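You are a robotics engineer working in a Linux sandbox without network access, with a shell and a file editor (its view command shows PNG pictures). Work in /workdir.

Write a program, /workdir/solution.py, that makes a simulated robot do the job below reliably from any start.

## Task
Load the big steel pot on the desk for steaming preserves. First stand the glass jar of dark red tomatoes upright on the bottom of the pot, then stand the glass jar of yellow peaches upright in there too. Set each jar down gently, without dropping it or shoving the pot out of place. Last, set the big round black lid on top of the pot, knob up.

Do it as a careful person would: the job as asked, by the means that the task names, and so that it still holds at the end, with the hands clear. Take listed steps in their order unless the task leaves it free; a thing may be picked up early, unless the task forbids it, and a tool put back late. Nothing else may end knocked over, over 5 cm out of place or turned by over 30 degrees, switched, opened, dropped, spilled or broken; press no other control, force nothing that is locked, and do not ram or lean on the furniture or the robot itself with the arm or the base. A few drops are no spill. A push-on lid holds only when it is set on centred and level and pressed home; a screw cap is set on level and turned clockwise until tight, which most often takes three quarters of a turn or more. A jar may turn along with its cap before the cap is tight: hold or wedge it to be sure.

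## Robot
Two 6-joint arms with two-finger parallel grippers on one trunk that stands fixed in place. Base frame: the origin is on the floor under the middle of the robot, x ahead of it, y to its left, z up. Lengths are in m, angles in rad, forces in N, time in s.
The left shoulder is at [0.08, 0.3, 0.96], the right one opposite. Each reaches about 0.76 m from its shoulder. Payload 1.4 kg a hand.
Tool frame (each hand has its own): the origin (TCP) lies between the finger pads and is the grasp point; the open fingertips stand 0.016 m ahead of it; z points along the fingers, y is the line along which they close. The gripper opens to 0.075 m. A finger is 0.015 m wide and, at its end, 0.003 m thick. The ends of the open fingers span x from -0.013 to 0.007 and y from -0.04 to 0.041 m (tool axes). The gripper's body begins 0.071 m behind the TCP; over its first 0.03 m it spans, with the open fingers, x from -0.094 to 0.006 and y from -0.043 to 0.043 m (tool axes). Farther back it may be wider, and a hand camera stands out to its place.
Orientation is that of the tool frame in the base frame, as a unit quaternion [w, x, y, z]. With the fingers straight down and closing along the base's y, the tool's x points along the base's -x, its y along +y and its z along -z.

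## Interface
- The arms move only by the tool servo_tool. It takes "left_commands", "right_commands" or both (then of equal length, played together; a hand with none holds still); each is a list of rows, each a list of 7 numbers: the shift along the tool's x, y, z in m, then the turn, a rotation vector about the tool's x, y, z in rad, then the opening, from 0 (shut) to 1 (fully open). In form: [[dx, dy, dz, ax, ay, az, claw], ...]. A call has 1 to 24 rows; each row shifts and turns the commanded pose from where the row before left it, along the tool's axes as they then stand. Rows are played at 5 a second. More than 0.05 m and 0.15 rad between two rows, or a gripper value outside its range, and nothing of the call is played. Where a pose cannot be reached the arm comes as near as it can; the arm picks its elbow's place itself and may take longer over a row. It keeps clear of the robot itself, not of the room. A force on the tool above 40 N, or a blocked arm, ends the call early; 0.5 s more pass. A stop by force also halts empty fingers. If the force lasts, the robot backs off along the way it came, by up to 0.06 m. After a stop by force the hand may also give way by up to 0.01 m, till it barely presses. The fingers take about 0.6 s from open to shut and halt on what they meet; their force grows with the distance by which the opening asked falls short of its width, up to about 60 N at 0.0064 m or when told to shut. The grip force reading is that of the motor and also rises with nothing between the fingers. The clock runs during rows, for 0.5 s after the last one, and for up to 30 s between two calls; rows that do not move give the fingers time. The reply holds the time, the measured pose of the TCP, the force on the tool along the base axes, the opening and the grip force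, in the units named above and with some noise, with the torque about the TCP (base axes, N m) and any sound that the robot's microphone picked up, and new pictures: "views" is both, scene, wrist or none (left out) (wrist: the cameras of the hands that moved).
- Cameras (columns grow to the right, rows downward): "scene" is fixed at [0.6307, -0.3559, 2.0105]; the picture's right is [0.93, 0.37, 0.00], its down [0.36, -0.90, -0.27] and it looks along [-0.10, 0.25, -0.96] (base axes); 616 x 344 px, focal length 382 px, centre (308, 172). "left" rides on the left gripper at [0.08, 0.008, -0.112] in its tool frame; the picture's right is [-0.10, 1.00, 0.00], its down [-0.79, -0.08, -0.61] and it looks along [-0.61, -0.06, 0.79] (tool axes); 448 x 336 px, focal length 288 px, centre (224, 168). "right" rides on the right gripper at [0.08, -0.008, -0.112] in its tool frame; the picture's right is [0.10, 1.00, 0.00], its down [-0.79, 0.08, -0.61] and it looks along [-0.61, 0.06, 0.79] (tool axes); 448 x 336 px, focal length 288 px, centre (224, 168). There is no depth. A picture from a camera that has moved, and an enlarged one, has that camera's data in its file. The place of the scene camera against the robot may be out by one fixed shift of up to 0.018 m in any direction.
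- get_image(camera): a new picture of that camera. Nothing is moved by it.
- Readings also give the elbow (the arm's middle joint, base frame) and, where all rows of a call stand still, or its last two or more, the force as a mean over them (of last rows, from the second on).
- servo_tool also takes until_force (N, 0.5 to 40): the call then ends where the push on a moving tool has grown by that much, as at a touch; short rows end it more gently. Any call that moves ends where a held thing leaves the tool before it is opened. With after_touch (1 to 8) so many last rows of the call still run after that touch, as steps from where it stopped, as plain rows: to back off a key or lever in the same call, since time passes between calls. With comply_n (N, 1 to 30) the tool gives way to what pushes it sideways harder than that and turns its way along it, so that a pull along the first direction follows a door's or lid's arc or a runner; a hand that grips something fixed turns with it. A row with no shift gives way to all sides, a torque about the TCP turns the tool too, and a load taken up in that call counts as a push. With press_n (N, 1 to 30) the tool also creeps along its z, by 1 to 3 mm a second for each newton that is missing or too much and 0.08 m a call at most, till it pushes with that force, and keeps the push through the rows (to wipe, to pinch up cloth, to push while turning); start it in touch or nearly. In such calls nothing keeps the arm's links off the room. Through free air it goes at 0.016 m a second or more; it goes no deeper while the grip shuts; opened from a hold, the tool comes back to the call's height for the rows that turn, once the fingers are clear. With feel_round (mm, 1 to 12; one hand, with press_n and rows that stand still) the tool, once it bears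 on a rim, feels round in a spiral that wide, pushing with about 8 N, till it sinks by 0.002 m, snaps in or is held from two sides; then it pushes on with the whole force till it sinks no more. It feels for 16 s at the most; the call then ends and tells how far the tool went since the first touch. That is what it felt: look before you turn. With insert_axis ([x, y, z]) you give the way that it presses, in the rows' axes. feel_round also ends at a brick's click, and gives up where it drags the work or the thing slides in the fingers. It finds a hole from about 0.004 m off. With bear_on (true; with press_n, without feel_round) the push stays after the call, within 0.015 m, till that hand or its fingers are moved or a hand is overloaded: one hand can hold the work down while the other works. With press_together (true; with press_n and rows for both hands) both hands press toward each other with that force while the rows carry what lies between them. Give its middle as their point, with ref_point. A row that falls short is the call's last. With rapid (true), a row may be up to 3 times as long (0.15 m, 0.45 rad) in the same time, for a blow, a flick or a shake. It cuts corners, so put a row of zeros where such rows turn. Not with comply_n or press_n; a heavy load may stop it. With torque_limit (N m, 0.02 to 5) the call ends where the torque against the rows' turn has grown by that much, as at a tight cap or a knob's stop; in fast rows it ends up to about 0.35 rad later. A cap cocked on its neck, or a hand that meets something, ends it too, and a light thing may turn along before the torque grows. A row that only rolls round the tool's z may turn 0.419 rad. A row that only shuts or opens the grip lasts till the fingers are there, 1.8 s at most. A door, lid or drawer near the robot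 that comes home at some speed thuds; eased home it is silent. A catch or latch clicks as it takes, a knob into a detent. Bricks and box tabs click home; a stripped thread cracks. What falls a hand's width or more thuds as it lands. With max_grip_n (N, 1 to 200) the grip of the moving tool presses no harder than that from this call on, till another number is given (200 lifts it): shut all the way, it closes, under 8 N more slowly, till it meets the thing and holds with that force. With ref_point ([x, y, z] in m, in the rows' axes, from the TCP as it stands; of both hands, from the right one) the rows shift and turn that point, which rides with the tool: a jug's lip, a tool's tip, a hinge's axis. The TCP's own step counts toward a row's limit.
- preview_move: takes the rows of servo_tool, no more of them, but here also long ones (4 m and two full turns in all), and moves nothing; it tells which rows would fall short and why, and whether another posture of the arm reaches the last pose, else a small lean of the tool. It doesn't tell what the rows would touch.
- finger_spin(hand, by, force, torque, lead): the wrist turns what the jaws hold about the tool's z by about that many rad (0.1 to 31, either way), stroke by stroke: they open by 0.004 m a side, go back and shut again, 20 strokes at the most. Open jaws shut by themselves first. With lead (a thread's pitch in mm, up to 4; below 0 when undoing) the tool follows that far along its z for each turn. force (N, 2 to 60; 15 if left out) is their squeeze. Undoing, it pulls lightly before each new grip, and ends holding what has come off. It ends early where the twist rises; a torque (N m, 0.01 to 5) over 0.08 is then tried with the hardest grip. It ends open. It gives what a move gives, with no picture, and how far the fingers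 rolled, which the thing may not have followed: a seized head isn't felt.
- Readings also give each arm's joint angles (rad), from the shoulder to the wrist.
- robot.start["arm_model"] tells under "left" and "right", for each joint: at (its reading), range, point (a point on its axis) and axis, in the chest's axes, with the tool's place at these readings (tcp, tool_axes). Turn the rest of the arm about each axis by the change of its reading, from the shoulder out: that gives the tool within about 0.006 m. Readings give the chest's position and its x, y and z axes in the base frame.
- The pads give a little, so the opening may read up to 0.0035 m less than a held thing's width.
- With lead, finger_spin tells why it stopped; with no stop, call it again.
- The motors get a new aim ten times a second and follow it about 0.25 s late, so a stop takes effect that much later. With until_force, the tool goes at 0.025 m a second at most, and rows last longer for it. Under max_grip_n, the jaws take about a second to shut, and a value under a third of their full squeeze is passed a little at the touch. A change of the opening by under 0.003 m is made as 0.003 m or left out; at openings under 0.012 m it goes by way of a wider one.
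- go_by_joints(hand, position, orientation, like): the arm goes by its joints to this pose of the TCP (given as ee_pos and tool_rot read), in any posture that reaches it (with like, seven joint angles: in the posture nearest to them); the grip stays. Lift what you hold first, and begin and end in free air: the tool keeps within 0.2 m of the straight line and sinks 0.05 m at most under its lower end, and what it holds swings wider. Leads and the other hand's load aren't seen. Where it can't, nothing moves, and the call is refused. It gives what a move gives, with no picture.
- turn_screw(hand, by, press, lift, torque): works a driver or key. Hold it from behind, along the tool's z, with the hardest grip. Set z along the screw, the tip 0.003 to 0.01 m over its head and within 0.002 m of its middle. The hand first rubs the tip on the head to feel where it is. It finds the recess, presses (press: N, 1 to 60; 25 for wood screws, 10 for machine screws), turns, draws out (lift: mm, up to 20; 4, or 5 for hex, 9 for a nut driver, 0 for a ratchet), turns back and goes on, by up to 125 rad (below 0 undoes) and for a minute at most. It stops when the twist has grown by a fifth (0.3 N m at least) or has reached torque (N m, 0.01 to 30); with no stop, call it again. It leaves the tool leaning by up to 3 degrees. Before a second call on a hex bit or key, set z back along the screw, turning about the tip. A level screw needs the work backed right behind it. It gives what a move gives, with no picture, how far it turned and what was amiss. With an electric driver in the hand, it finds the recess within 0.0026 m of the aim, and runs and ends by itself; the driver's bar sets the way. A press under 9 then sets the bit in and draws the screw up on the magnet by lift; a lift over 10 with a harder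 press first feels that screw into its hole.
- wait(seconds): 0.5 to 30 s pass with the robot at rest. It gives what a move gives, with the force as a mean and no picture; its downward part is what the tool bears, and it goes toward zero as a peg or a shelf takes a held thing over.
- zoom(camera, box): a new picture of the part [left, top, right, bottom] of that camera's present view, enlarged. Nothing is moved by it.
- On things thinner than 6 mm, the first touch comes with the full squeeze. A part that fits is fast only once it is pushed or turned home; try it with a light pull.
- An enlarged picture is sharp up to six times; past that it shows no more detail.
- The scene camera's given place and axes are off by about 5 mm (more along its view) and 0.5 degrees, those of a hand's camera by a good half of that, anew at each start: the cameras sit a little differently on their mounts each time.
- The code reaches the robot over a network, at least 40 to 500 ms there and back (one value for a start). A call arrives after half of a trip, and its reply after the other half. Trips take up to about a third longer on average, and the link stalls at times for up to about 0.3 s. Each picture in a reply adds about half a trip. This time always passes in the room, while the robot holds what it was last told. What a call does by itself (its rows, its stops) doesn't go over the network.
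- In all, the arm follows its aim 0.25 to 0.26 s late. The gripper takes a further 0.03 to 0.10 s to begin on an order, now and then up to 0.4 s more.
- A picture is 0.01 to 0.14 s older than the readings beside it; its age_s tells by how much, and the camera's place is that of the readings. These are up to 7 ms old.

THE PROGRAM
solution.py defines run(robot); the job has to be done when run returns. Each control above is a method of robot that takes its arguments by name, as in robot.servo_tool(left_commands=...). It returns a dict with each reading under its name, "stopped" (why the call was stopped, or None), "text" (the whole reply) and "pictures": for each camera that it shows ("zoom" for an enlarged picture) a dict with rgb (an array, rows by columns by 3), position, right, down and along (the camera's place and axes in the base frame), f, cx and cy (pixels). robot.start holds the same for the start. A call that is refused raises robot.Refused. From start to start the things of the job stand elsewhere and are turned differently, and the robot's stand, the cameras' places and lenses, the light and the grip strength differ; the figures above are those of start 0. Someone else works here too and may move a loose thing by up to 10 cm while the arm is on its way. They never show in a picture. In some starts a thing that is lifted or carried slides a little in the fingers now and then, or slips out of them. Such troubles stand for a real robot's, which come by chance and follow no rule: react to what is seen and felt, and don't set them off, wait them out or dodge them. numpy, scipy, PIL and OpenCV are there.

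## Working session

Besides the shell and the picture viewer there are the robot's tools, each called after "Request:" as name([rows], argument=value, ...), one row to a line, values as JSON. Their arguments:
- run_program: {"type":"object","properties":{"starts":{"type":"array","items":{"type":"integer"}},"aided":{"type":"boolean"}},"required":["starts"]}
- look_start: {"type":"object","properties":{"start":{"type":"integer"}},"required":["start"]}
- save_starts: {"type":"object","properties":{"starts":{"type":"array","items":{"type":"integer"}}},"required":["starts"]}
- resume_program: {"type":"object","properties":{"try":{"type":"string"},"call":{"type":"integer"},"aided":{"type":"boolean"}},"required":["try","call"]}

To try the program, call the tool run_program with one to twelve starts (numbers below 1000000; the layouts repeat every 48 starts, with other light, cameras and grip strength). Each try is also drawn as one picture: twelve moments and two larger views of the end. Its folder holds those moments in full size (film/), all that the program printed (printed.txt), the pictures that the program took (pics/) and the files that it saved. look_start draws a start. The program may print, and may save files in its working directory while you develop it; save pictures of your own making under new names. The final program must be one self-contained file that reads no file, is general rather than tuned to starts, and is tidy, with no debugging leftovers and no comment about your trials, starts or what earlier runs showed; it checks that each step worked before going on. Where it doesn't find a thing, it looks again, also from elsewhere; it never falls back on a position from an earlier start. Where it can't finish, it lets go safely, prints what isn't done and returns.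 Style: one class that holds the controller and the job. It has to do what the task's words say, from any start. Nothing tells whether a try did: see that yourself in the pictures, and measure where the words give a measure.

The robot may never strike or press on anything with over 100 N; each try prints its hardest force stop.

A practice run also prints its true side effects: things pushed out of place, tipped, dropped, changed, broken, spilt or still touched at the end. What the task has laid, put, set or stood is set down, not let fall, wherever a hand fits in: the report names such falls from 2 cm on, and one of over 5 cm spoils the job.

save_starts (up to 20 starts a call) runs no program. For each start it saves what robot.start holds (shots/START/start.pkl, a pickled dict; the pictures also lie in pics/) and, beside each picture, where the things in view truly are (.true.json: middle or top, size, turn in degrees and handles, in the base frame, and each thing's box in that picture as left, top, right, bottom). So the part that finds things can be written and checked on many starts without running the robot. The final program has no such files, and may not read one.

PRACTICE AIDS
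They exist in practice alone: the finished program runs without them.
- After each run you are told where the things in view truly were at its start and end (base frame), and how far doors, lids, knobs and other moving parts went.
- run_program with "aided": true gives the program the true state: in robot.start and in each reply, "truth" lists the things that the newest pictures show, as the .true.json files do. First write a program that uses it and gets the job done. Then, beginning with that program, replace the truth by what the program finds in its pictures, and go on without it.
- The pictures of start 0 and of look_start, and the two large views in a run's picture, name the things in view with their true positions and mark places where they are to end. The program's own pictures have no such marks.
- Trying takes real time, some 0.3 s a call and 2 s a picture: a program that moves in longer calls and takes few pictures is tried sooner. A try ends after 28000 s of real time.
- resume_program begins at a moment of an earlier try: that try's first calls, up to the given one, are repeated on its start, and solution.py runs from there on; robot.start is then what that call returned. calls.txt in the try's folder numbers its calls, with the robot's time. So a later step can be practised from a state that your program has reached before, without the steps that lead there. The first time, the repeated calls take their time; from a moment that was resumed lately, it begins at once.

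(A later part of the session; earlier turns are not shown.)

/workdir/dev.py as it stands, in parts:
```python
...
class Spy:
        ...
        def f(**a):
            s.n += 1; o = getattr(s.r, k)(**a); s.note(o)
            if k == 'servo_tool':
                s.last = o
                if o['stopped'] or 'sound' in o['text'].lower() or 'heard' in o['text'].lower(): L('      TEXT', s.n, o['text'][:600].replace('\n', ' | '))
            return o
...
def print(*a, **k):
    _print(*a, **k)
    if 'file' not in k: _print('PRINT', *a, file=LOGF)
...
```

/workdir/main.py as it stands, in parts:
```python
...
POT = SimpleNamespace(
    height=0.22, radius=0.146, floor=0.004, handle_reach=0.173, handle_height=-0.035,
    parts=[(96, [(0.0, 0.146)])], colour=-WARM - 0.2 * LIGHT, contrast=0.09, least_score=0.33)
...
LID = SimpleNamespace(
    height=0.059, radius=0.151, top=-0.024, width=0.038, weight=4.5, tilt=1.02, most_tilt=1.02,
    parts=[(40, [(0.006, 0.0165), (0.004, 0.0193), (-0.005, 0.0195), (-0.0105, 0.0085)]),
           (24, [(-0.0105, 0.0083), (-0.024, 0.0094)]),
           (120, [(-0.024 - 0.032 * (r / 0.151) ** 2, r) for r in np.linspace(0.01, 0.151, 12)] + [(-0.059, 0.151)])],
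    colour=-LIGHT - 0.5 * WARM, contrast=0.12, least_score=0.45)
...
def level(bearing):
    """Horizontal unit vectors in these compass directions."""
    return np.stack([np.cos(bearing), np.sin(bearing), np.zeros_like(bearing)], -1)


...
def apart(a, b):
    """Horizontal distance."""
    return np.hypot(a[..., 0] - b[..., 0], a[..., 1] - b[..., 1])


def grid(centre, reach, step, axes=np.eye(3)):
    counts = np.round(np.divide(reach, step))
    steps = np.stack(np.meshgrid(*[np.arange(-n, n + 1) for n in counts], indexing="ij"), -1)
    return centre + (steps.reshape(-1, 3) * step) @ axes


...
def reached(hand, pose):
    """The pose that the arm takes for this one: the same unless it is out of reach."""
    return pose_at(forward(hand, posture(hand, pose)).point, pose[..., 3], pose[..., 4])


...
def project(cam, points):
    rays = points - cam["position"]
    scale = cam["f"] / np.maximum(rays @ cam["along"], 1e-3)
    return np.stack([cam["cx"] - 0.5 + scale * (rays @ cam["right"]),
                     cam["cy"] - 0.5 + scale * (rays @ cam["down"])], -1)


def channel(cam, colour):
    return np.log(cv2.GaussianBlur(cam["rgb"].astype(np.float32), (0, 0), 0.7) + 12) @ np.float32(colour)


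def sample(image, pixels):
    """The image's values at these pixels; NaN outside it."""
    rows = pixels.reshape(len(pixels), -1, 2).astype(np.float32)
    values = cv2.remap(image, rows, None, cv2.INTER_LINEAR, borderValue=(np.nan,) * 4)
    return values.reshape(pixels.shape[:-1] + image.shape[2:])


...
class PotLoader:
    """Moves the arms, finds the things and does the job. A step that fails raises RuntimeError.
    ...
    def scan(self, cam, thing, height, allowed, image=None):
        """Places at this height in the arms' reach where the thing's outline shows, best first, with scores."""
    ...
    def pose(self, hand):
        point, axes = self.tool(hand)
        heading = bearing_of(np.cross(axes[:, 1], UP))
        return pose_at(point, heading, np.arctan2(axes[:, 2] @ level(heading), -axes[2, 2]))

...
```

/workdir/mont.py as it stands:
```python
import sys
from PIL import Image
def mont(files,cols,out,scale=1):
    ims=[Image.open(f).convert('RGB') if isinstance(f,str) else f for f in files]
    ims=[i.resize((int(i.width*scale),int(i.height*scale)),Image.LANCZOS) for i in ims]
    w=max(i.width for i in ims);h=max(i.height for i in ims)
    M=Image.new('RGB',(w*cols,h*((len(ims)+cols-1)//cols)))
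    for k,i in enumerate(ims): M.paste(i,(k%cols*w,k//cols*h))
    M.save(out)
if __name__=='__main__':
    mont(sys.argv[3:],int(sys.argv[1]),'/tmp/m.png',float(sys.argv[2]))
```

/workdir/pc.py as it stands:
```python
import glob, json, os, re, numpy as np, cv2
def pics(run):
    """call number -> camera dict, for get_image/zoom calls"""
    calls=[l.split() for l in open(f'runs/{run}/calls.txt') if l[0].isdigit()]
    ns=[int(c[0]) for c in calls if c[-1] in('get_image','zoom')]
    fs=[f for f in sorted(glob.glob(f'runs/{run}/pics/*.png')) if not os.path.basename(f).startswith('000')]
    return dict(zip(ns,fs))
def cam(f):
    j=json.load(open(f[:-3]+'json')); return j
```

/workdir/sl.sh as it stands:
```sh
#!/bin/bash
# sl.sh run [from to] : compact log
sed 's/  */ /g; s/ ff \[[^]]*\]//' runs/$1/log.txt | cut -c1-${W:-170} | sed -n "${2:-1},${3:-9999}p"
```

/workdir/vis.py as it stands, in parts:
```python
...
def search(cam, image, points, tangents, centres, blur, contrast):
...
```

View /tmp/m.png

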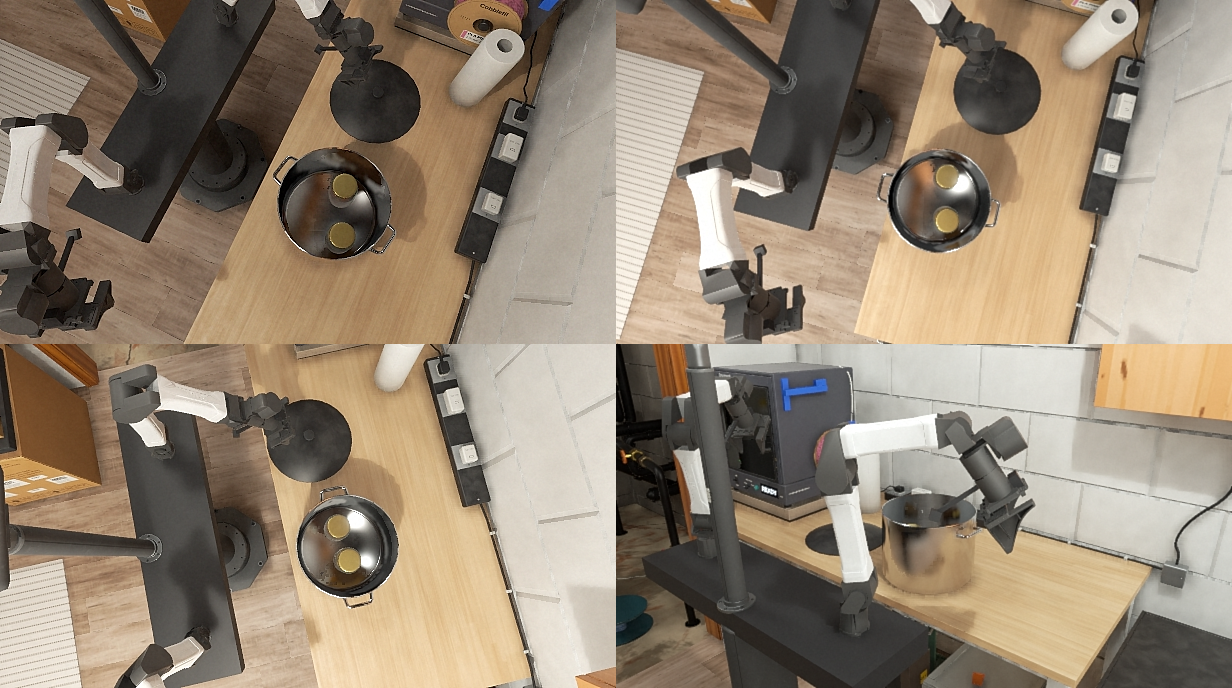

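```bash
cd /workdir && W=135 ./sl.sh 014_start4 | grep -A32 "weigh" | tail -n +68 | head -36; echo; W=135 ./sl.sh 014_start7 | tail -42 | head -38 | grep -v "scan POT"
```

```text
--
[94 t156] weigh 4.97
 TRUE 95 lid (0.53, 0.26, 1.044) 1
[95 t160] glide l [ 539 256 1087] [-4 58] n16 W5.0 miss [ 1.7 -0.5 0.8] dq [ 1 -5 8 -15 0 3] w 0.0364
[96 t160] scan POT [([560, -120, 975], 0.64), ([635, -15, 975], 0.11), ([650, -155, 975], 0.09)]
 TRUE 97 lid (0.571, 0.091, 1.043) 1
[97 t164] glide l [ 580 79 1084] [-23 58] n15 W5.0 miss [1.1 0.1 2.4] dq [ 5 -10 5 -10 1 -3] w 0.0364
 TRUE 98 lid (0.526, -0.092, 1.034) 1
[98 t168] glide l [ 550 -125 1082] [-41 58] n15 W5.0 miss [2.5 0.4 1. ] dq [ 5 12 -42 17 6 -1] w 0.0364
[99 t168] sight LID fixed [ 533.3 -81.7 1064. ] d [3.4 9.9 0. ] sup 0.64
[100 t168] scan POT [([560, -125, 975], 0.13), ([485, -185, 975], 0.04), ([605, -85, 975], 0.03)]
 TRUE 101 lid (0.521, -0.1, 1.027) 1
[101 t169] glide l [ 544 -132 1082] [-42 58] n2 W5.0 miss [ 1.9 -1.6 -6.5] dq [ 4 35 -36 20 2 6] w 0.0364
[102 t169] sight LID fixed [ 527.7 -89.7 1056.5] d [0.9 0.7 0. ] sup 0.65
[103 t169] scan POT [([560, -125, 975], 0.1), ([485, -185, 975], 0.03), ([605, -85, 975], 0.03)]
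 TRUE 104 lid (0.521, -0.1, 1.029) 1
[104 t170] glide l [ 543 -133 1082] [-42 58] n2 W5.0 miss [ 2.4 -0.9 -4.4] dq [ 4 31 -34 17 -4 5] w 0.0364
 TRUE 105 lid (0.524, -0.103, 1.031) 1
[105 t172] glide l [ 543 -133 1075] [-42 58] n4 W5.0 miss [1.1 0.2 4. ] dq [ 5 14 -27 11 -4 5] w 0.0364
 TRUE 106 lid (0.52, -0.099, 1.007) 0
[106 t174] glide l [ 531 -122 1075] [-42 59] n9 W0.0 miss [ -4. 2.8 -23.1] dq [ 1 22 18 33 2 -1] w 0.036
 TRUE 107 lid (0.52, -0.098, 1.007) 0
[107 t175] glide l [ 527 -119 1052] [-42 55] n3 W0.0 miss [-1.4 -0. -0.6] dq [ 0 14 -5 25 0 1] w 0.036
[108 t176] grip left 1.0 0.0749 0.0
[109 t178] glide l [ 504 -98 1062] [-42 55] n4 W0.0 miss [ 1.5 1.1 -4.6] dq [ 0 14 -2 3 2 4] w 0.0749
[110 t179] glide l [ 468 -66 1102] [-42 45] n6 W0.0 miss [-0.9 -1.6 -1.9] dq [ 0 18 -15 7 2 3] w 0.0749
[111 t183] glide l [ 491 250 1098] [-6 40] n14 W0.0 miss [ 0.2 -0.5 -1.3] dq [-3 10 -6 3 -2 5] w 0.0749
[112 t186] glide l [ 341 453 1095] [29 34] n14 W0.0 miss [-0.8 -0.7 -0.5] dq [ -4 13 -15 -2 -5 7] w 0.0749
[113 t186] scan LID [([615, 80, 814], 0.17), ([290, -60, 814], 0.16), ([290, 20, 814], 0.16)]
[113 t186] scan LID [([525, -85, 1034], 0.44), ([580, 10, 1034], 0.2), ([525, -145, 1034], 0.13)]
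[114 t188] glide l [ 374 364 1095] [11 23] n6 W0.0 miss [0.5 1.1 0. ] dq [ 6 -3 2 -2 -1 -9] w 0.0749
[115 t188] scan LID [([620, 75, 814], 0.18), ([290, 25, 814], 0.16), ([290, -55, 814], 0.14)]
[115 t188] scan LID [([525, -85, 1034], 0.43), ([580, 10, 1034], 0.2), ([525, -145, 1034], 0.14)]
[116 t191] glide l [ 366 205 1095] [-17 23] n8 W0.0 miss [ 0.2 0.5 -0.8] dq [ 8 8 -4 4 -5 1] w 0.0749
--
[148 t230] weigh 4.56

 TRUE 96 lid (0.679, -0.209, 1.041) 1
[96 t171] glide r [ 677 -214 1077] [ 8 58] n17 W6.3 miss [0.7 0.7 0.2] dq [ 4 -10 35 -32 -1 -4] w 0.0388
[97 t171] sight LID fixed [ 686.4 -209.4 1063.2] d [1.8 8.9 0. ] sup 0.91
 TRUE 99 lid (0.677, -0.219, 1.046) 1
[99 t172] glide r [ 676 -223 1077] [ 7 58] n2 W6.3 miss [ 0.7 -0.1 6.5] dq [ 4 -10 39 -45 0 -3] w 0.0388
[100 t172] sight LID fixed [ 685.6 -219.6 1069.5] d [ 1. -0.6 0. ] sup 0.90
 TRUE 102 lid (0.677, -0.22, 1.047) 1
[102 t173] glide r [ 675 -222 1077] [ 7 58] n2 W6.3 miss [1.1 0.3 6.2] dq [ 3 -17 11 -23 -7 1] w 0.0388
 TRUE 103 lid (0.676, -0.219, 1.03) 1
[103 t174] glide r [ 675 -222 1070] [ 7 58] n4 W6.3 miss [ 1.2 -0.4 -2.6] dq [ 2 -3 30 -30 -3 -5] w 0.0388
 TRUE 104 lid (0.675, -0.22, 1.027) 1
[104 t176] glide r [ 675 -222 1063] [ 7 58] n4 W6.3 miss [ 0.2 0.7 -0. ] dq [ -2 -5 6 -26 0 -5] w 0.0388
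 TRUE 105 lid (0.677, -0.219, 1.019) 1
[105 t177] glide r [ 675 -222 1056] [ 7 58] n4 W6.3 miss [ 1.8 -0.4 -0.2] dq [ 1 8 1 -12 2 -5] w 0.0388
 TRUE 106 lid (0.677, -0.219, 1.013) 1
[106 t178] glide r [ 675 -222 1049] [ 7 58] n4 W6.3 miss [1.3 1.2 0.9] dq [ -1 7 -1 -10 3 -5] w 0.0388
 TRUE 107 lid (0.677, -0.22, 1.011) 1
[107 t180] glide r [ 675 -222 1042] [ 7 58] n4 W6.3 miss [ 1.8 -1.2 6.6] dq [ 1 -3 5 -24 -1 -5] w 0.0388
 TRUE 108 lid (0.678, -0.221, 1.008) 0
[108 t181] glide r [ 675 -222 1035] [ 7 58] n4 W6.3 miss [2.8 1. 9.1] dq [ 0 -23 -3 -40 -10 -8] w 0.0388
 TRUE 109 lid (0.681, -0.221, 1.007) 0
[109 t183] glide r [ 675 -222 1028] [ 7 58] n4 W6.3 miss [ 5.4 -1.3 15.2] dq [ 2 -28 -3 -65 -14 -10] w 0.0388
 TRUE 110 lid (0.682, -0.221, 1.007) 0
[110 t185] glide r [ 680 -223 1039] [ 7 62] n11 W0.0 miss [ 1.4 -0.5 1.7] dq [ 3 -10 7 -19 -5 -11] w 0.0388
[111 t186] glide r [ 682 -224 1041] [ 7 63] n2 W0.0 miss [ 0.1 -0.2 0.1] dq [ 5 -11 9 -13 -10 -10] w 0.0388
[112 t188] grip right 1.0 0.0748 0.2
[113 t189] glide r [ 650 -228 1051] [ 7 63] n4 W0.0 miss [-0.8 -0.6 -3.9] dq [ 1 12 -4 9 1 -4] w 0.0748
[114 t191] glide r [ 602 -234 1091] [ 7 45] n6 W0.0 miss [-1.8 0.2 0.9] dq [ -4 -40 63 -39 7 2] w 0.0748
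[115 t192] glide r [ 602 -234 1095] [ 7 45] n2 W0.0 miss [ 0.3 0.2 -0.7] dq [ -4 21 -50 28 6 8] w 0.0748
[116 t195] glide r [ 452 -484 1095] [-25 40] n13 W0.0 miss [-0.7 -0.8 -5. ] dq [ 5 24 -16 20 -5 -2] w 0.0748
[117 t198] glide r [ 233 -569 1095] [-57 34] n13 W0.0 miss [-0.5 -0.9 0.4] dq [ 1 22 -27 3 -6 -8] w 0.0748
[118 t198] scan LID [([255, -90, 814], 0.38), ([275, 45, 814], 0.21), ([300, -40, 814], 0.19)]
[118 t198] scan LID [([690, -220, 1034], 0.75), ([765, -125, 1034], 0.3), ([730, -175, 1034], 0.12)]
[119 t200] glide l [ 374 364 1095] [11 23] n6 W0.0 miss [-0.8 -1.2 -0.5] dq [ -3 -13 16 -9 4 -5] w 0.075
[120 t200] scan LID [([255, -90, 814], 0.37), ([275, 10, 814], 0.2), ([300, -45, 814], 0.18)]
[120 t200] scan LID [([690, -220, 1034], 0.76), ([765, -125, 1034], 0.3), ([730, -175, 1034], 0.12)]
```

```bash
cd /workdir && cat >> pc.py <<'E'
def load(f):
    j=json.load(open(f[:-3]+'json')); c={k:(np.array(v) if isinstance(v,list) else v) for k,v in j.items()}
    c['rgb']=cv2.imread(f)[...,::-1].copy(); c['fixed']='scene' in f or 'zoom' in f; return c
def truths(run):
    """yield (call, line, state)"""
    st={'jars':[]}
    for l in open(f'runs/{run}/log.txt'):
        if 'TRUE' in l:
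            for n,c in re.findall(r'(jar|lid|pot) \(([^)]*)\)',l):
                p=np.array(eval(c))
                if n=='jar':
                    if len(st['jars'])<2: st['jars']=st['jars']+[p]
                    else:
                        k=int(np.linalg.norm(st['jars'][1]-p)<np.linalg.norm(st['jars'][0]-p)); st['jars']=[p if i==k else q for i,q in enumerate(st['jars'])]
                else: st[n]=p
        elif l.startswith('['):
            yield int(l.split()[0][1:]),l,dict(st)
E
cat > tl.py <<'E'
from pc import *
import main as M, pickle
np.set_printoptions(suppress=True,precision=2,linewidth=200)
class R: start=pickle.load(open('shots/0/start.pkl','rb'))
for run in sorted(os.listdir('runs')):
    if run<'012' or '24' in run: continue
    P=pics(run); p=M.PotLoader(R); seen=set(); done=set()
    for n,l,st in truths(run):
        if 'sight POT' in l: p.pot=np.array([float(x) for x in re.search(r'\[ *([-\d. ]+)\] d',l).group(1).split()])/1e3; sh=p.pot-st['pot']; sh[2]=0
        if 'scan LID' in l and n in P and 'scene' in P[n] and n not in done:
            done.add(n); key=tuple(st['lid'].round(2))
            if key in seen: continue
            seen.add(key); c=load(P[n]); light=M.channel(c,M.LIGHT); ref=np.percentile(light,70); out=[]
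            for rest,al in((M.DESK,lambda q:M.apart(q,p.pot)>0.2),(M.RIM,lambda q:M.apart(q,p.pot)<0.2)):
                for pl,sc in p.scan(c,M.LID,rest+0.059,al)[:1 if rest<0.8 else 2]:
                    g=M.grid(pl-0.045*M.UP,[0.14,0.14,0],0.005); g=g[M.apart(g,pl)<0.135]; face=ref-M.sample(light,M.project(c,g))
                    ok=M.apart(pl,st['lid']+sh)<0.02 and abs(pl[2]-st['lid'][2])<0.1
                    out.append('%s%.2f %s'%('*' if ok else ' ',sc,np.nanpercentile(face,[50,15,2])))
            print(run[2:],'off %3.0f'%(1e3*M.apart(st['lid'],st['pot'])),' | '.join(out))
E
python3 tl.py
```

```text
2_start1 off 381 *0.75 [1.07 0.84 0.69] |  0.35 [0.75 0.47 0.01] |  0.25 [ 0.65  0.11 -0.02]
2_start1 off   5  0.16 [0.95 0.38 0.26] | *0.74 [0.93 0.69 0.28] |  0.23 [0.94 0.4  0.34]
3_start3 off 372 *0.73 [1.06 0.78 0.61] |  0.37 [0.67 0.38 0.09] |  0.19 [ 0.55  0.11 -0.03]
3_start3 off  73  0.20 [1.1  0.82 0.44] | *0.45 [0.91 0.64 0.27] |  0.26 [0.95 0.63 0.3 ]
3_start3 off   4  0.26 [1.12 0.83 0.46] | *0.74 [0.9  0.64 0.27] |  0.24 [0.89 0.39 0.34]
3_start9 off 394 *0.78 [0.99 0.76 0.65] |  0.41 [0.68 0.38 0.14] |  0.20 [0.49 0.34 0.15]
3_start9 off 353 *0.66 [0.94 0.74 0.56] |  0.38 [0.68 0.38 0.16] |  0.21 [0.48 0.34 0.21]
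3_start9 off   9  0.38 [1.21 0.81 0.56] | *0.76 [0.87 0.62 0.23] |  0.23 [0.87 0.35 0.31]
4_start0 off 378 *0.69 [0.97 0.68 0.58] |  0.33 [0.7  0.42 0.24] |  0.21 [ 0.59  0.21 -0.03]
4_start0 off  16  0.25 [1.2  0.87 0.15] | *0.71 [0.91 0.65 0.3 ] |  0.24 [0.9  0.28 0.22]
4_start0 off   7  0.24 [ 1.19  0.87 -0.06] | *0.73 [0.91 0.65 0.31] |  0.23 [0.9  0.29 0.24]
4_start12 off 397 *0.75 [0.88 0.7  0.58] |  0.45 [0.74 0.36 0.04] |  0.18 [ 0.6   0.11 -0.11]
4_start12 off 362 *0.65 [0.86 0.67 0.49] |  0.41 [0.75 0.35 0.04] |  0.16 [0.36 0.26 0.05]
4_start12 off   6  0.42 [1.22 0.77 0.55] | *0.73 [0.79 0.56 0.22] |  0.20 [0.67 0.27 0.24]
4_start18 off 485 *0.76 [0.96 0.71 0.63] |  0.44 [ 0.66  0.36 -0.11] |  0.23 [ 0.42  0.31 -0.11]
4_start18 off 359 *0.71 [0.88 0.65 0.42] |  0.38 [ 0.66  0.36 -0.11] |  0.19 [ 0.43  0.31 -0.11]
4_start18 off   5  0.25 [1.14 0.82 0.56] | *0.75 [0.82 0.54 0.2 ] |  0.27 [0.78 0.34 0.29]
4_start2 off 414 *0.80 [0.95 0.66 0.58] |  0.45 [0.74 0.41 0.12] |  0.17 [0.48 0.29 0.05]
4_start2 off  79  0.23 [1.16 0.86 0.39] |  0.37 [0.88 0.55 0.19] | *0.26 [0.86 0.62 0.21]
4_start21 off 438 *0.75 [1.04 0.76 0.6 ] |  0.41 [ 0.7   0.53 -0.03] |  0.19 [ 0.62  0.11 -0.07]
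4_start21 off 360 *0.68 [0.99 0.68 0.54] |  0.37 [ 0.7   0.53 -0.01] |  0.19 [ 0.61  0.08 -0.07]
4_start21 off   5  0.20 [0.86 0.56 0.41] | *0.72 [0.89 0.64 0.31] |  0.23 [0.9  0.35 0.3 ]
4_start32 off 425 *0.77 [1.05 0.83 0.65] |  0.46 [ 0.71  0.35 -0.26] |  0.18 [ 0.49  0.34 -0.26]
4_start32 off  79  0.18 [0.53 0.37 0.3 ] | *0.35 [0.88 0.58 0.25] |  0.35 [0.89 0.49 0.24]
4_start32 off   7  0.14 [1.02 0.57 0.02] | *0.74 [0.85 0.53 0.24] |  0.28 [0.77 0.4  0.33]
4_start4 off 392 *0.77 [0.99 0.75 0.53] |  0.46 [ 0.73  0.3  -0.25] |  0.19 [ 0.47  0.33 -0.25]
4_start4 off  44  0.17 [0.45 0.34 0.29] | *0.44 [0.86 0.57 0.21] |  0.20 [0.81 0.35 0.3 ]
4_start4 off  11  0.17 [0.46 0.35 0.31] | *0.71 [0.84 0.54 0.2 ] |  0.23 [0.82 0.36 0.32]
4_start7 off 451 *0.75 [0.91 0.7  0.45] |  0.47 [ 0.63  0.28 -0.13] |  0.23 [ 0.39  0.29 -0.13]
4_start7 off   7  0.38 [1.23 0.8  0.5 ] | *0.75 [0.78 0.49 0.15] |  0.30 [0.71 0.34 0.28]
```

```bash
cd /workdir && sed -i "s/out.append('%s%.2f %s'%('\*' if ok else ' ',sc,np.nanpercentile(face,\[50,15,2\])))/sm=cv2.GaussianBlur(light,(0,0),1.0); ro=M.sample(np.hypot(*np.gradient(sm)),M.project(c,g)); out.append('%s%.2f %s'%('*' if ok else ' ',sc,(1e3*np.r_[np.nanpercentile(ro,[75,90]),np.nanmean(ro)]).round()))/; s/lambda q:M.apart(q,p.pot)>0.2)/lambda q:(M.apart(q,p.pot)>0.2)\&(q[:,0]>0.4))/" tl.py && python3 tl.py
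```

```text
2_start1 off 381 *0.74 [31. 42. 27.] |  0.35 [117. 189.  85.] |  0.25 [ 91. 165.  67.]
2_start1 off   5  0.15 [26. 61. 29.] | *0.74 [25. 31. 19.] |  0.23 [25. 52. 28.]
3_start3 off 372 *0.73 [29. 40. 23.] |  0.37 [117. 218.  86.] |  0.19 [101. 224.  80.]
3_start3 off  73  0.16 [19. 69. 29.] | *0.45 [24. 30. 18.] |  0.26 [ 34. 124.  43.]
3_start3 off   4  0.13 [20. 48. 24.] | *0.74 [24. 30. 18.] |  0.24 [22. 40. 25.]
3_start9 off 394 *0.78 [25. 32. 19.] |  0.41 [103. 233.  83.] |  0.20 [ 81. 182.  65.]
3_start9 off 353 *0.66 [25. 32. 20.] |  0.38 [100. 218.  81.] |  0.21 [ 80. 184.  64.]
3_start9 off   9  0.19 [16. 33. 22.] | *0.76 [21. 26. 16.] |  0.23 [19. 41. 23.]
4_start0 off 378 *0.69 [31. 44. 26.] |  0.33 [ 97. 200.  77.] |  0.21 [ 79. 180.  70.]
4_start0 off  16  0.16 [22. 48. 27.] | *0.71 [23. 30. 18.] |  0.24 [24. 51. 27.]
4_start0 off   7  0.19 [22. 42. 26.] | *0.73 [23. 30. 18.] |  0.23 [24. 46. 27.]
4_start12 off 397 *0.75 [28. 37. 22.] |  0.45 [128. 223.  92.] |  0.18 [121. 242.  92.]
4_start12 off 362 *0.65 [31. 39. 24.] |  0.41 [135. 243.  98.] |  0.16 [103. 183.  69.]
4_start12 off   6  0.15 [20. 44. 24.] | *0.73 [26. 32. 20.] |  0.20 [23. 52. 25.]
4_start18 off 485 *0.76 [24. 31. 19.] |  0.44 [113. 220.  86.] |  0.23 [ 84. 165.  61.]
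4_start18 off 359 *0.71 [25. 32. 19.] |  0.38 [113. 220.  86.] |  0.19 [ 88. 168.  63.]
4_start18 off   5  0.13 [17. 46. 22.] | *0.75 [22. 28. 17.] |  0.27 [19. 41. 22.]
4_start2 off 414 *0.79 [28. 38. 21.] |  0.45 [112. 230.  88.] |  0.17 [ 85. 187.  69.]
4_start2 off  79  0.14 [22. 44. 28.] |  0.37 [ 32. 107.  42.] | *0.26 [23. 28. 18.]
4_start21 off 438 *0.75 [28. 37. 24.] |  0.41 [113. 168.  74.] |  0.19 [100. 161.  65.]
4_start21 off 360 *0.68 [30. 38. 24.] |  0.37 [107. 168.  73.] |  0.19 [ 97. 159.  63.]
4_start21 off   5  0.16 [29. 62. 31.] | *0.72 [24. 30. 18.] |  0.23 [27. 62. 29.]
4_start32 off 425 *0.76 [21. 28. 16.] |  0.46 [107. 174.  77.] |  0.18 [ 76. 143.  54.]
4_start32 off  79  0.17 [18. 32. 22.] | *0.35 [23. 28. 17.] |  0.35 [ 36. 125.  46.]
4_start32 off   7  0.11 [17. 47. 20.] | *0.74 [23. 27. 18.] |  0.28 [20. 36. 22.]
4_start4 off 392 *0.77 [26. 36. 20.] |  0.46 [112. 167.  78.] |  0.19 [ 87. 149.  59.]
4_start4 off  44  0.17 [17. 30. 22.] | *0.44 [22. 28. 17.] |  0.20 [20. 36. 23.]
4_start4 off  11  0.17 [19. 50. 24.] | *0.71 [22. 28. 17.] |  0.23 [20. 45. 24.]
4_start7 off 451 *0.75 [27. 34. 20.] |  0.47 [126. 233.  93.] |  0.23 [ 79. 161.  59.]
4_start7 off   7  0.10 [15. 35. 20.] | *0.75 [22. 28. 17.] |  0.30 [17. 35. 20.]
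```

```bash
cd /workdir && W=150 ./sl.sh 013_start24 | grep -E "scan LID|hand_view|sight (POT|JAR)|plan_spot|see_h" | head -44 | cut -c1-130; python3 - <<'E'
from pc import *
import subprocess
P=pics('013_start24'); fs=[f for n,f in P.items() if 108<=n<=135]
fs=[f for f in fs if 'scene' not in f][:6]+[f for f in fs if 'scene' in f][4:7]
subprocess.run(['python3','mont.py','3','0.8']+fs)
E
```

```text
[8 t15] sight POT fixed [ 548.9 -142.1 975. ] d [-1.1 -2.1 0. ] sup 0.46
[8 t15] see_handles [ 84. 264.]
[13 t22] hand_view right 0.93 [-1.1 3. 0.3]
[13 t22] sight JAR hand [ 398.7 -497.1 899.1] d [-39.3 -26.1 19.1] sup 0.21
[21 t35] hand_view right 0.97 [-0.6 2.8 0.9]
[21 t35] sight JAR hand [ 441. -548. 875.3] d [-12. -14. -4.7] sup 0.64
[23 t38] hand_view right 0.97 [-1.6 3.2 1.8]
[23 t38] sight JAR hand [ 440. -549.9 875.3] d [-1. -1.9 0. ] sup 0.47
[25 t39] hand_view right 0.97 [-1.4 3.1 0.4]
[25 t39] sight JAR hand [ 440. -549.8 875.5] d [0.1 0.1 0.2] sup 0.54
[33 t54] plan_spot [ -8.8 70.2 -91. ] pot [ 548.9 -142.1 975. ] shift [-13. -15.8 -4.5]
[48 t85] hand_view right 0.97 [-1.4 3.1 0.4]
[48 t85] sight JAR hand [532.1 -79.9 881.8] d [ 3. 7.9 -0.5] sup 0.55
[59 t103] hand_view left 0.90 [ 0.8 0.2 -3. ]
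[61 t106] hand_view left 0.90 [ 0.8 0.2 -3. ]
[63 t109] hand_view left 0.90 [ 0.8 0.2 -3. ]
[71 t118] hand_view right 0.97 [-1.4 3.1 0.4]
[71 t118] see_handles [ 90. 270.]
[77 t130] hand_view right 0.97 [-1.1 3. 0.4]
[77 t130] sight JAR hand [ 571.9 -593.9 875.4] d [ 2.9 3.9 -0.1] sup 0.70
[79 t132] hand_view right 0.97 [-1.6 3.2 1.9]
[79 t132] sight JAR hand [ 572. -593.9 879.8] d [ 0. -0.1 4.3] sup 0.57
[88 t149] plan_spot [ 36.8 -60.1 -91. ] pot [ 540. -150. 975.] shift [-10. -11.9 -0.2]
[104 t180] hand_view right 0.97 [-1.6 3.2 1.9]
[104 t180] sight JAR hand [ 570.7 -217.7 884.2] d [-4.6 2. -1. ] sup 0.59
[108 t189] scan LID [([575, 265, 814], 0.55), ([880, 115, 814], 0.29), ([890, 175, 814], 0.26)]
[108 t189] scan LID [([585, -205, 1034], 0.27), ([530, -140, 1034], 0.27), ([635, -270, 1034], 0.24)]
[110 t192] scan LID [([575, 265, 814], 0.55), ([885, 125, 814], 0.29), ([680, 55, 814], 0.22)]
[110 t192] scan LID [([585, -205, 1034], 0.27), ([535, -140, 1034], 0.26), ([620, -270, 1034], 0.24)]
[112 t194] scan LID [([575, 265, 814], 0.55), ([885, 125, 814], 0.28), ([680, 55, 814], 0.22)]
[112 t194] scan LID [([585, -205, 1034], 0.28), ([530, -140, 1034], 0.27), ([620, -270, 1034], 0.24)]
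[114 t197] scan LID [([575, 265, 814], 0.55), ([880, 115, 814], 0.29), ([890, 175, 814], 0.26)]
[114 t197] scan LID [([585, -205, 1034], 0.27), ([530, -140, 1034], 0.27), ([620, -270, 1034], 0.25)]
[115 t197] hand_view left 0.90 [ 0.8 0.2 -3. ]
[115 t197] scan LID [([890, -585, 814], 0.33), ([890, -660, 814], 0.26), ([890, -375, 814], 0.25)]
[115 t197] scan LID [([540, -175, 1034], 0.48), ([495, -135, 1034], 0.29), ([550, -270, 1034], 0.24)]
[117 t200] hand_view left 0.90 [ 1. 0.5 -2.8]
[117 t200] scan LID [([550, 245, 814], 0.37), ([860, -645, 814], 0.22), ([880, -705, 814], 0.21)]
[117 t200] scan LID [([525, -185, 1034], 0.22), ([630, -185, 1034], 0.2), ([480, -85, 1034], 0.17)]
[119 t203] hand_view left 0.90 [ 1. 0.5 -2.8]
[119 t203] scan LID [([550, 240, 814], 0.37), ([880, 390, 814], 0.17), ([890, 175, 814], 0.13)]
[119 t203] scan LID []
[122 t207] scan LID [([575, 265, 814], 0.54), ([880, 110, 814], 0.26), ([890, 170, 814], 0.24)]
[122 t207] scan LID [([535, -140, 1034], 0.28), ([500, -215, 1034], 0.24), ([580, -210, 1034], 0.21)]
```

View /tmp/m.png

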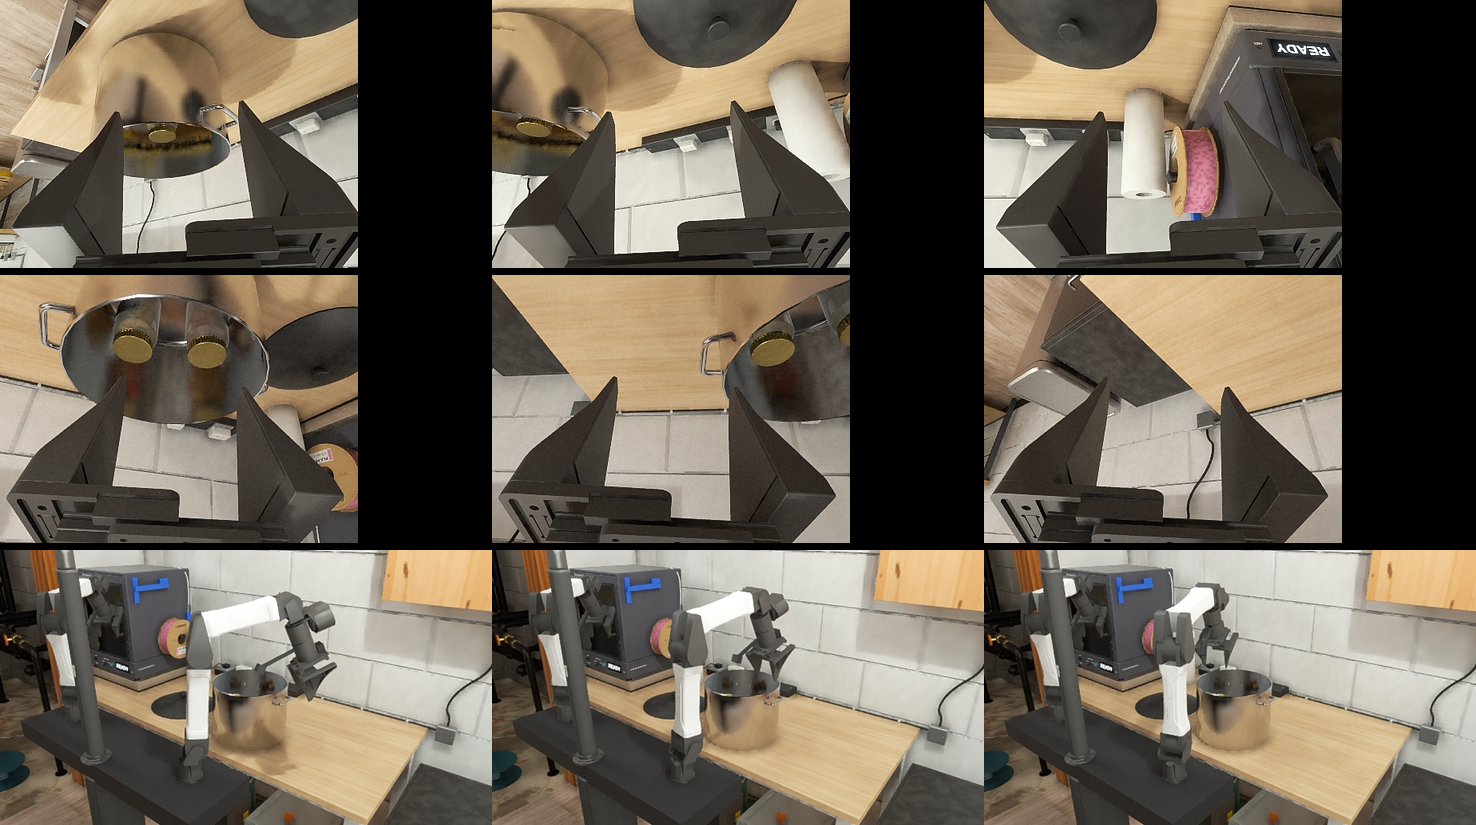

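```bash
cd /workdir && cat > st.py <<'E'
from pc import *
import main as M, sys
np.set_printoptions(suppress=True,precision=0,linewidth=200)
def nums(t): return np.array([float(x) for x in t.split()])
for run in sorted(os.listdir('runs')):
    if run<sys.argv[1]: continue
    seq=[]; plan=None
    for n,l,st in truths(run):
        if 'plan_spot' in l: plan=nums(re.search(r'plan_spot \[([^]]*)\]',l).group(1))
        m=re.search(r'glide (.) \[([^]]*)\] \[([^]]*)\] n\d+ W([\d.]+) miss \[([^]]*)\].* w ([\d.]+)',l)
        if m and float(m.group(6))<0.073:
            h={'l':'left','r':'right'}[m.group(1)]; pose=np.r_[nums(m.group(2))/1e3,np.radians(nums(m.group(3)))]; read=M.reached(h,pose)[:3]+nums(m.group(5))/1e3
            isjar=float(m.group(6))>0.05; t=(min(st['jars'],key=lambda j:np.linalg.norm(j-read))+[0,0,0.06]) if isjar else st['lid']+[0,0,0.027]
            e=(t-read)*1e3; seq.append((e@M.level(pose[3]),e@M.level(pose[3]+np.pi/2),e[2],float(m.group(4)),t,isjar,h,float(m.group(6))))
        if 'grip' in l and ' 1.0 ' in l and seq:
            a=np.array([s[:3] for s in seq]); s=seq[-1]; rel=(s[4]-st['pot'])[:2]*1e3
            print(run[1:].replace('_start',':'),'jar' if s[5] else 'lid',s[6][0],'first',a[0],'last',a[-1],'z %.0f..%.0f'%(a[:,2].min(),a[:,2].max()),'W%.1f'%max(x[3] for x in seq),'w %.1f..%.1f'%(1e3*min(x[7] for x in seq),1e3*max(x[7] for x in seq)),'err',rel-plan[:2] if s[5] and plan is not None else rel); seq=[]
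E
python3 st.py 012
```

```text
12:1 jar r first [-10.   4. -14.] last [ -6.  -2. -13.] z -17..-13 W7.5 w 67.9..67.9 err [15. -8.]
12:1 jar r first [ -7.  -0. -19.] last [ -6.  -7. -13.] z -19..-11 W7.5 w 68.2..68.2 err [4. 1.]
12:1 lid l first [-3.  1.  8.] last [ 0. -4.  5.] z 3..8 W4.2 w 39.4..39.4 err [ 2. -5.]
13:0 jar r first [-2. -2. -4.] last [-1.  0. -0.] z -5..1 W8.0 w 68.8..68.8 err [ -20. -410.]
13:24 jar r first [-6. -2. -0.] last [-3.  1.  2.] z -0..2 W7.6 w 68.6..68.6 err [16.  5.]
13:24 jar r first [-4. -4. -3.] last [-4.  0.  0.] z -3..0 W8.0 w 68.6..68.6 err [15.  8.]
13:3 jar r first [-8. -1. -4.] last [-8.  1. -2.] z -6..-2 W7.9 w 68.9..68.9 err [ 9. -4.]
13:3 jar r first [-5. -4. -6.] last [ 5. -5. -5.] z -8..-5 W8.4 w 68.9..68.9 err [16. -0.]
13:3 lid l first [-5.  3.  0.] last [ 1.  1. -2.] z -5..0 W5.2 w 39.2..39.2 err [-61.  41.]
13:3 lid r first [-7.  1. -3.] last [-7. -2. -1.] z -4..-1 W4.9 w 38.9..38.9 err [ 3. -2.]
13:5 jar r first [-3. -1.  1.] last [2. 4. 2.] z -0..3 W8.2 w 68.7..68.7 err [7. 3.]
13:9 jar r first [ -7.   6. -18.] last [ -1.   1. -16.] z -23..-16 W7.9 w 68.2..68.2 err [ 5. -5.]
13:9 jar r first [ -4.   3. -16.] last [ -1.  -7. -16.] z -22..-15 W7.8 w 68.5..68.5 err [ 6. -4.]
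13:9 lid l first [-2. -3. 18.] last [-2. -2. 20.] z 17..21 W5.2 w 39.0..39.0 err [-124.  331.]
13:9 lid r first [ -8.  -7. -24.] last [ -2.   2. -18.] z -26..-18 W6.2 w 38.7..39.0 err [ 9. -1.]
14:0 jar r first [-2. -1.  0.] last [3. 1. 1.] z -4..2 W8.0 w 68.4..68.4 err [9. 5.]
14:0 jar r first [-4. -1. -3.] last [-3.  0. -2.] z -6..-2 W8.1 w 68.8..68.8 err [-2.  1.]
14:0 lid l first [-2.  1. -6.] last [ 1.  3. -8.] z -11..-6 W5.7 w 38.9..38.9 err [-14.   8.]
14:0 lid r first [ 6.  2. -3.] last [ 7.  3. -2.] z -5..-1 W5.3 w 38.9..38.9 err [7. 0.]
14:12 jar r first [-5. -4.  9.] last [2. 2. 8.] z 3..10 W8.0 w 68.8..68.8 err [10.  9.]
14:12 jar r first [-6. -4.  3.] last [-12.   1.   6.] z 2..6 W8.5 w 68.8..68.8 err [-10.  12.]
14:12 lid l first [-5.  4. -9.] last [-5.  5. -7.] z -11..-7 W5.5 w 38.9..38.9 err [-112.  344.]
14:12 lid r first [4. 9. 2.] last [1. 2. 6.] z 1..6 W5.9 w 38.9..38.9 err [6. 2.]
14:18 jar r first [-4.  6. -7.] last [-8.  2. -3.] z -7..-2 W7.6 w 68.8..68.8 err [  9. -13.]
14:18 jar r first [-2.  1. -7.] last [ 2. -1. -5.] z -9..-4 W8.7 w 69.3..69.4 err [7. 2.]
14:18 lid l first [-0.  1.  2.] last [1. 0. 4.] z 1..5 W5.7 w 38.9..38.9 err [-123.  337.]
14:18 lid r first [-12.  -5. -15.] last [-4. -0. -8.] z -16..-8 W6.1 w 38.6..38.7 err [5. 1.]
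14:2 jar r first [-8. -0. -6.] last [-8.  2. -6.] z -7..-5 W7.6 w 68.4..68.4 err [12. -2.]
14:2 jar r first [-6. -0. -8.] last [-2. -2. -5.] z -8..-5 W7.8 w 68.6..68.6 err [12.  4.]
14:2 lid l first [ -3.   2. -17.] last [ -7.   8. -20.] z -23..-17 W5.3 w 38.9..38.9 err [-60.  52.]
14:21 jar r first [-1. -0.  1.] last [1. 3. 3.] z -0..3 W8.1 w 68.8..68.8 err [3. 8.]
14:21 jar r first [-6.  2. -3.] last [-10.   3.   4.] z -3..4 W7.6 w 68.8..68.8 err [-0. 12.]
14:21 lid l first [ -3.   4. -10.] last [-2.  6. -8.] z -11..-8 W5.4 w 38.9..38.9 err [-99. 346.]
14:21 lid r first [3. 8. 1.] last [4. 4. 6.] z -0..6 W6.0 w 38.9..38.9 err [ 3. -4.]
14:32 jar r first [-4. -2.  0.] last [-1.  3.  2.] z -1..2 W7.8 w 68.4..68.4 err [11.  6.]
14:32 jar r first [-3. -0. -2.] last [-4.  2. -0.] z -3..0 W8.4 w 68.8..68.8 err [15.  8.]
14:32 lid l first [-9. -2. -2.] last [-6. -5. -2.] z -6..-2 W5.7 w 38.5..38.5 err [-49.  62.]
14:32 lid r first [-2.  3.  1.] last [-2.  1.  3.] z 1..3 W5.4 w 38.9..38.9 err [7. 2.]
14:4 jar r first [ -1.   3. -21.] last [ -1.  -9. -14.] z -21..-14 W7.5 w 68.6..68.6 err [14. -7.]
14:4 jar r first [  5.  -2. -24.] last [-14. -15. -14.] z -26..-14 W8.1 w 68.6..68.6 err [-12.   4.]
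14:4 lid l first [-12.   4. -15.] last [-18.  12. -17.] z -22..-15 W5.0 w 36.0..36.4 err [-30.  32.]
14:4 lid r first [ -4. -10. -23.] last [ -6.  -7. -23.] z -25..-21 W4.6 w 36.4..36.7 err [11.  0.]
14:4 lid r first [ -4.  -9. -19.] last [ -3.  -8. -18.] z -20..-18 W4.9 w 38.1..38.1 err [5. 3.]
14:7 jar r first [-6.  4. -7.] last [-5.  1. -4.] z -9..-4 W8.1 w 68.3..68.3 err [-0. -1.]
14:7 jar r first [-5.  4. -4.] last [-3.  1.  1.] z -6..1 W8.9 w 68.2..68.2 err [ 2. -3.]
14:7 lid r first [ -2.  -4. -13.] last [ 0.  3. -7.] z -15..-7 W6.3 w 38.8..38.8 err [ 7. -2.]
```

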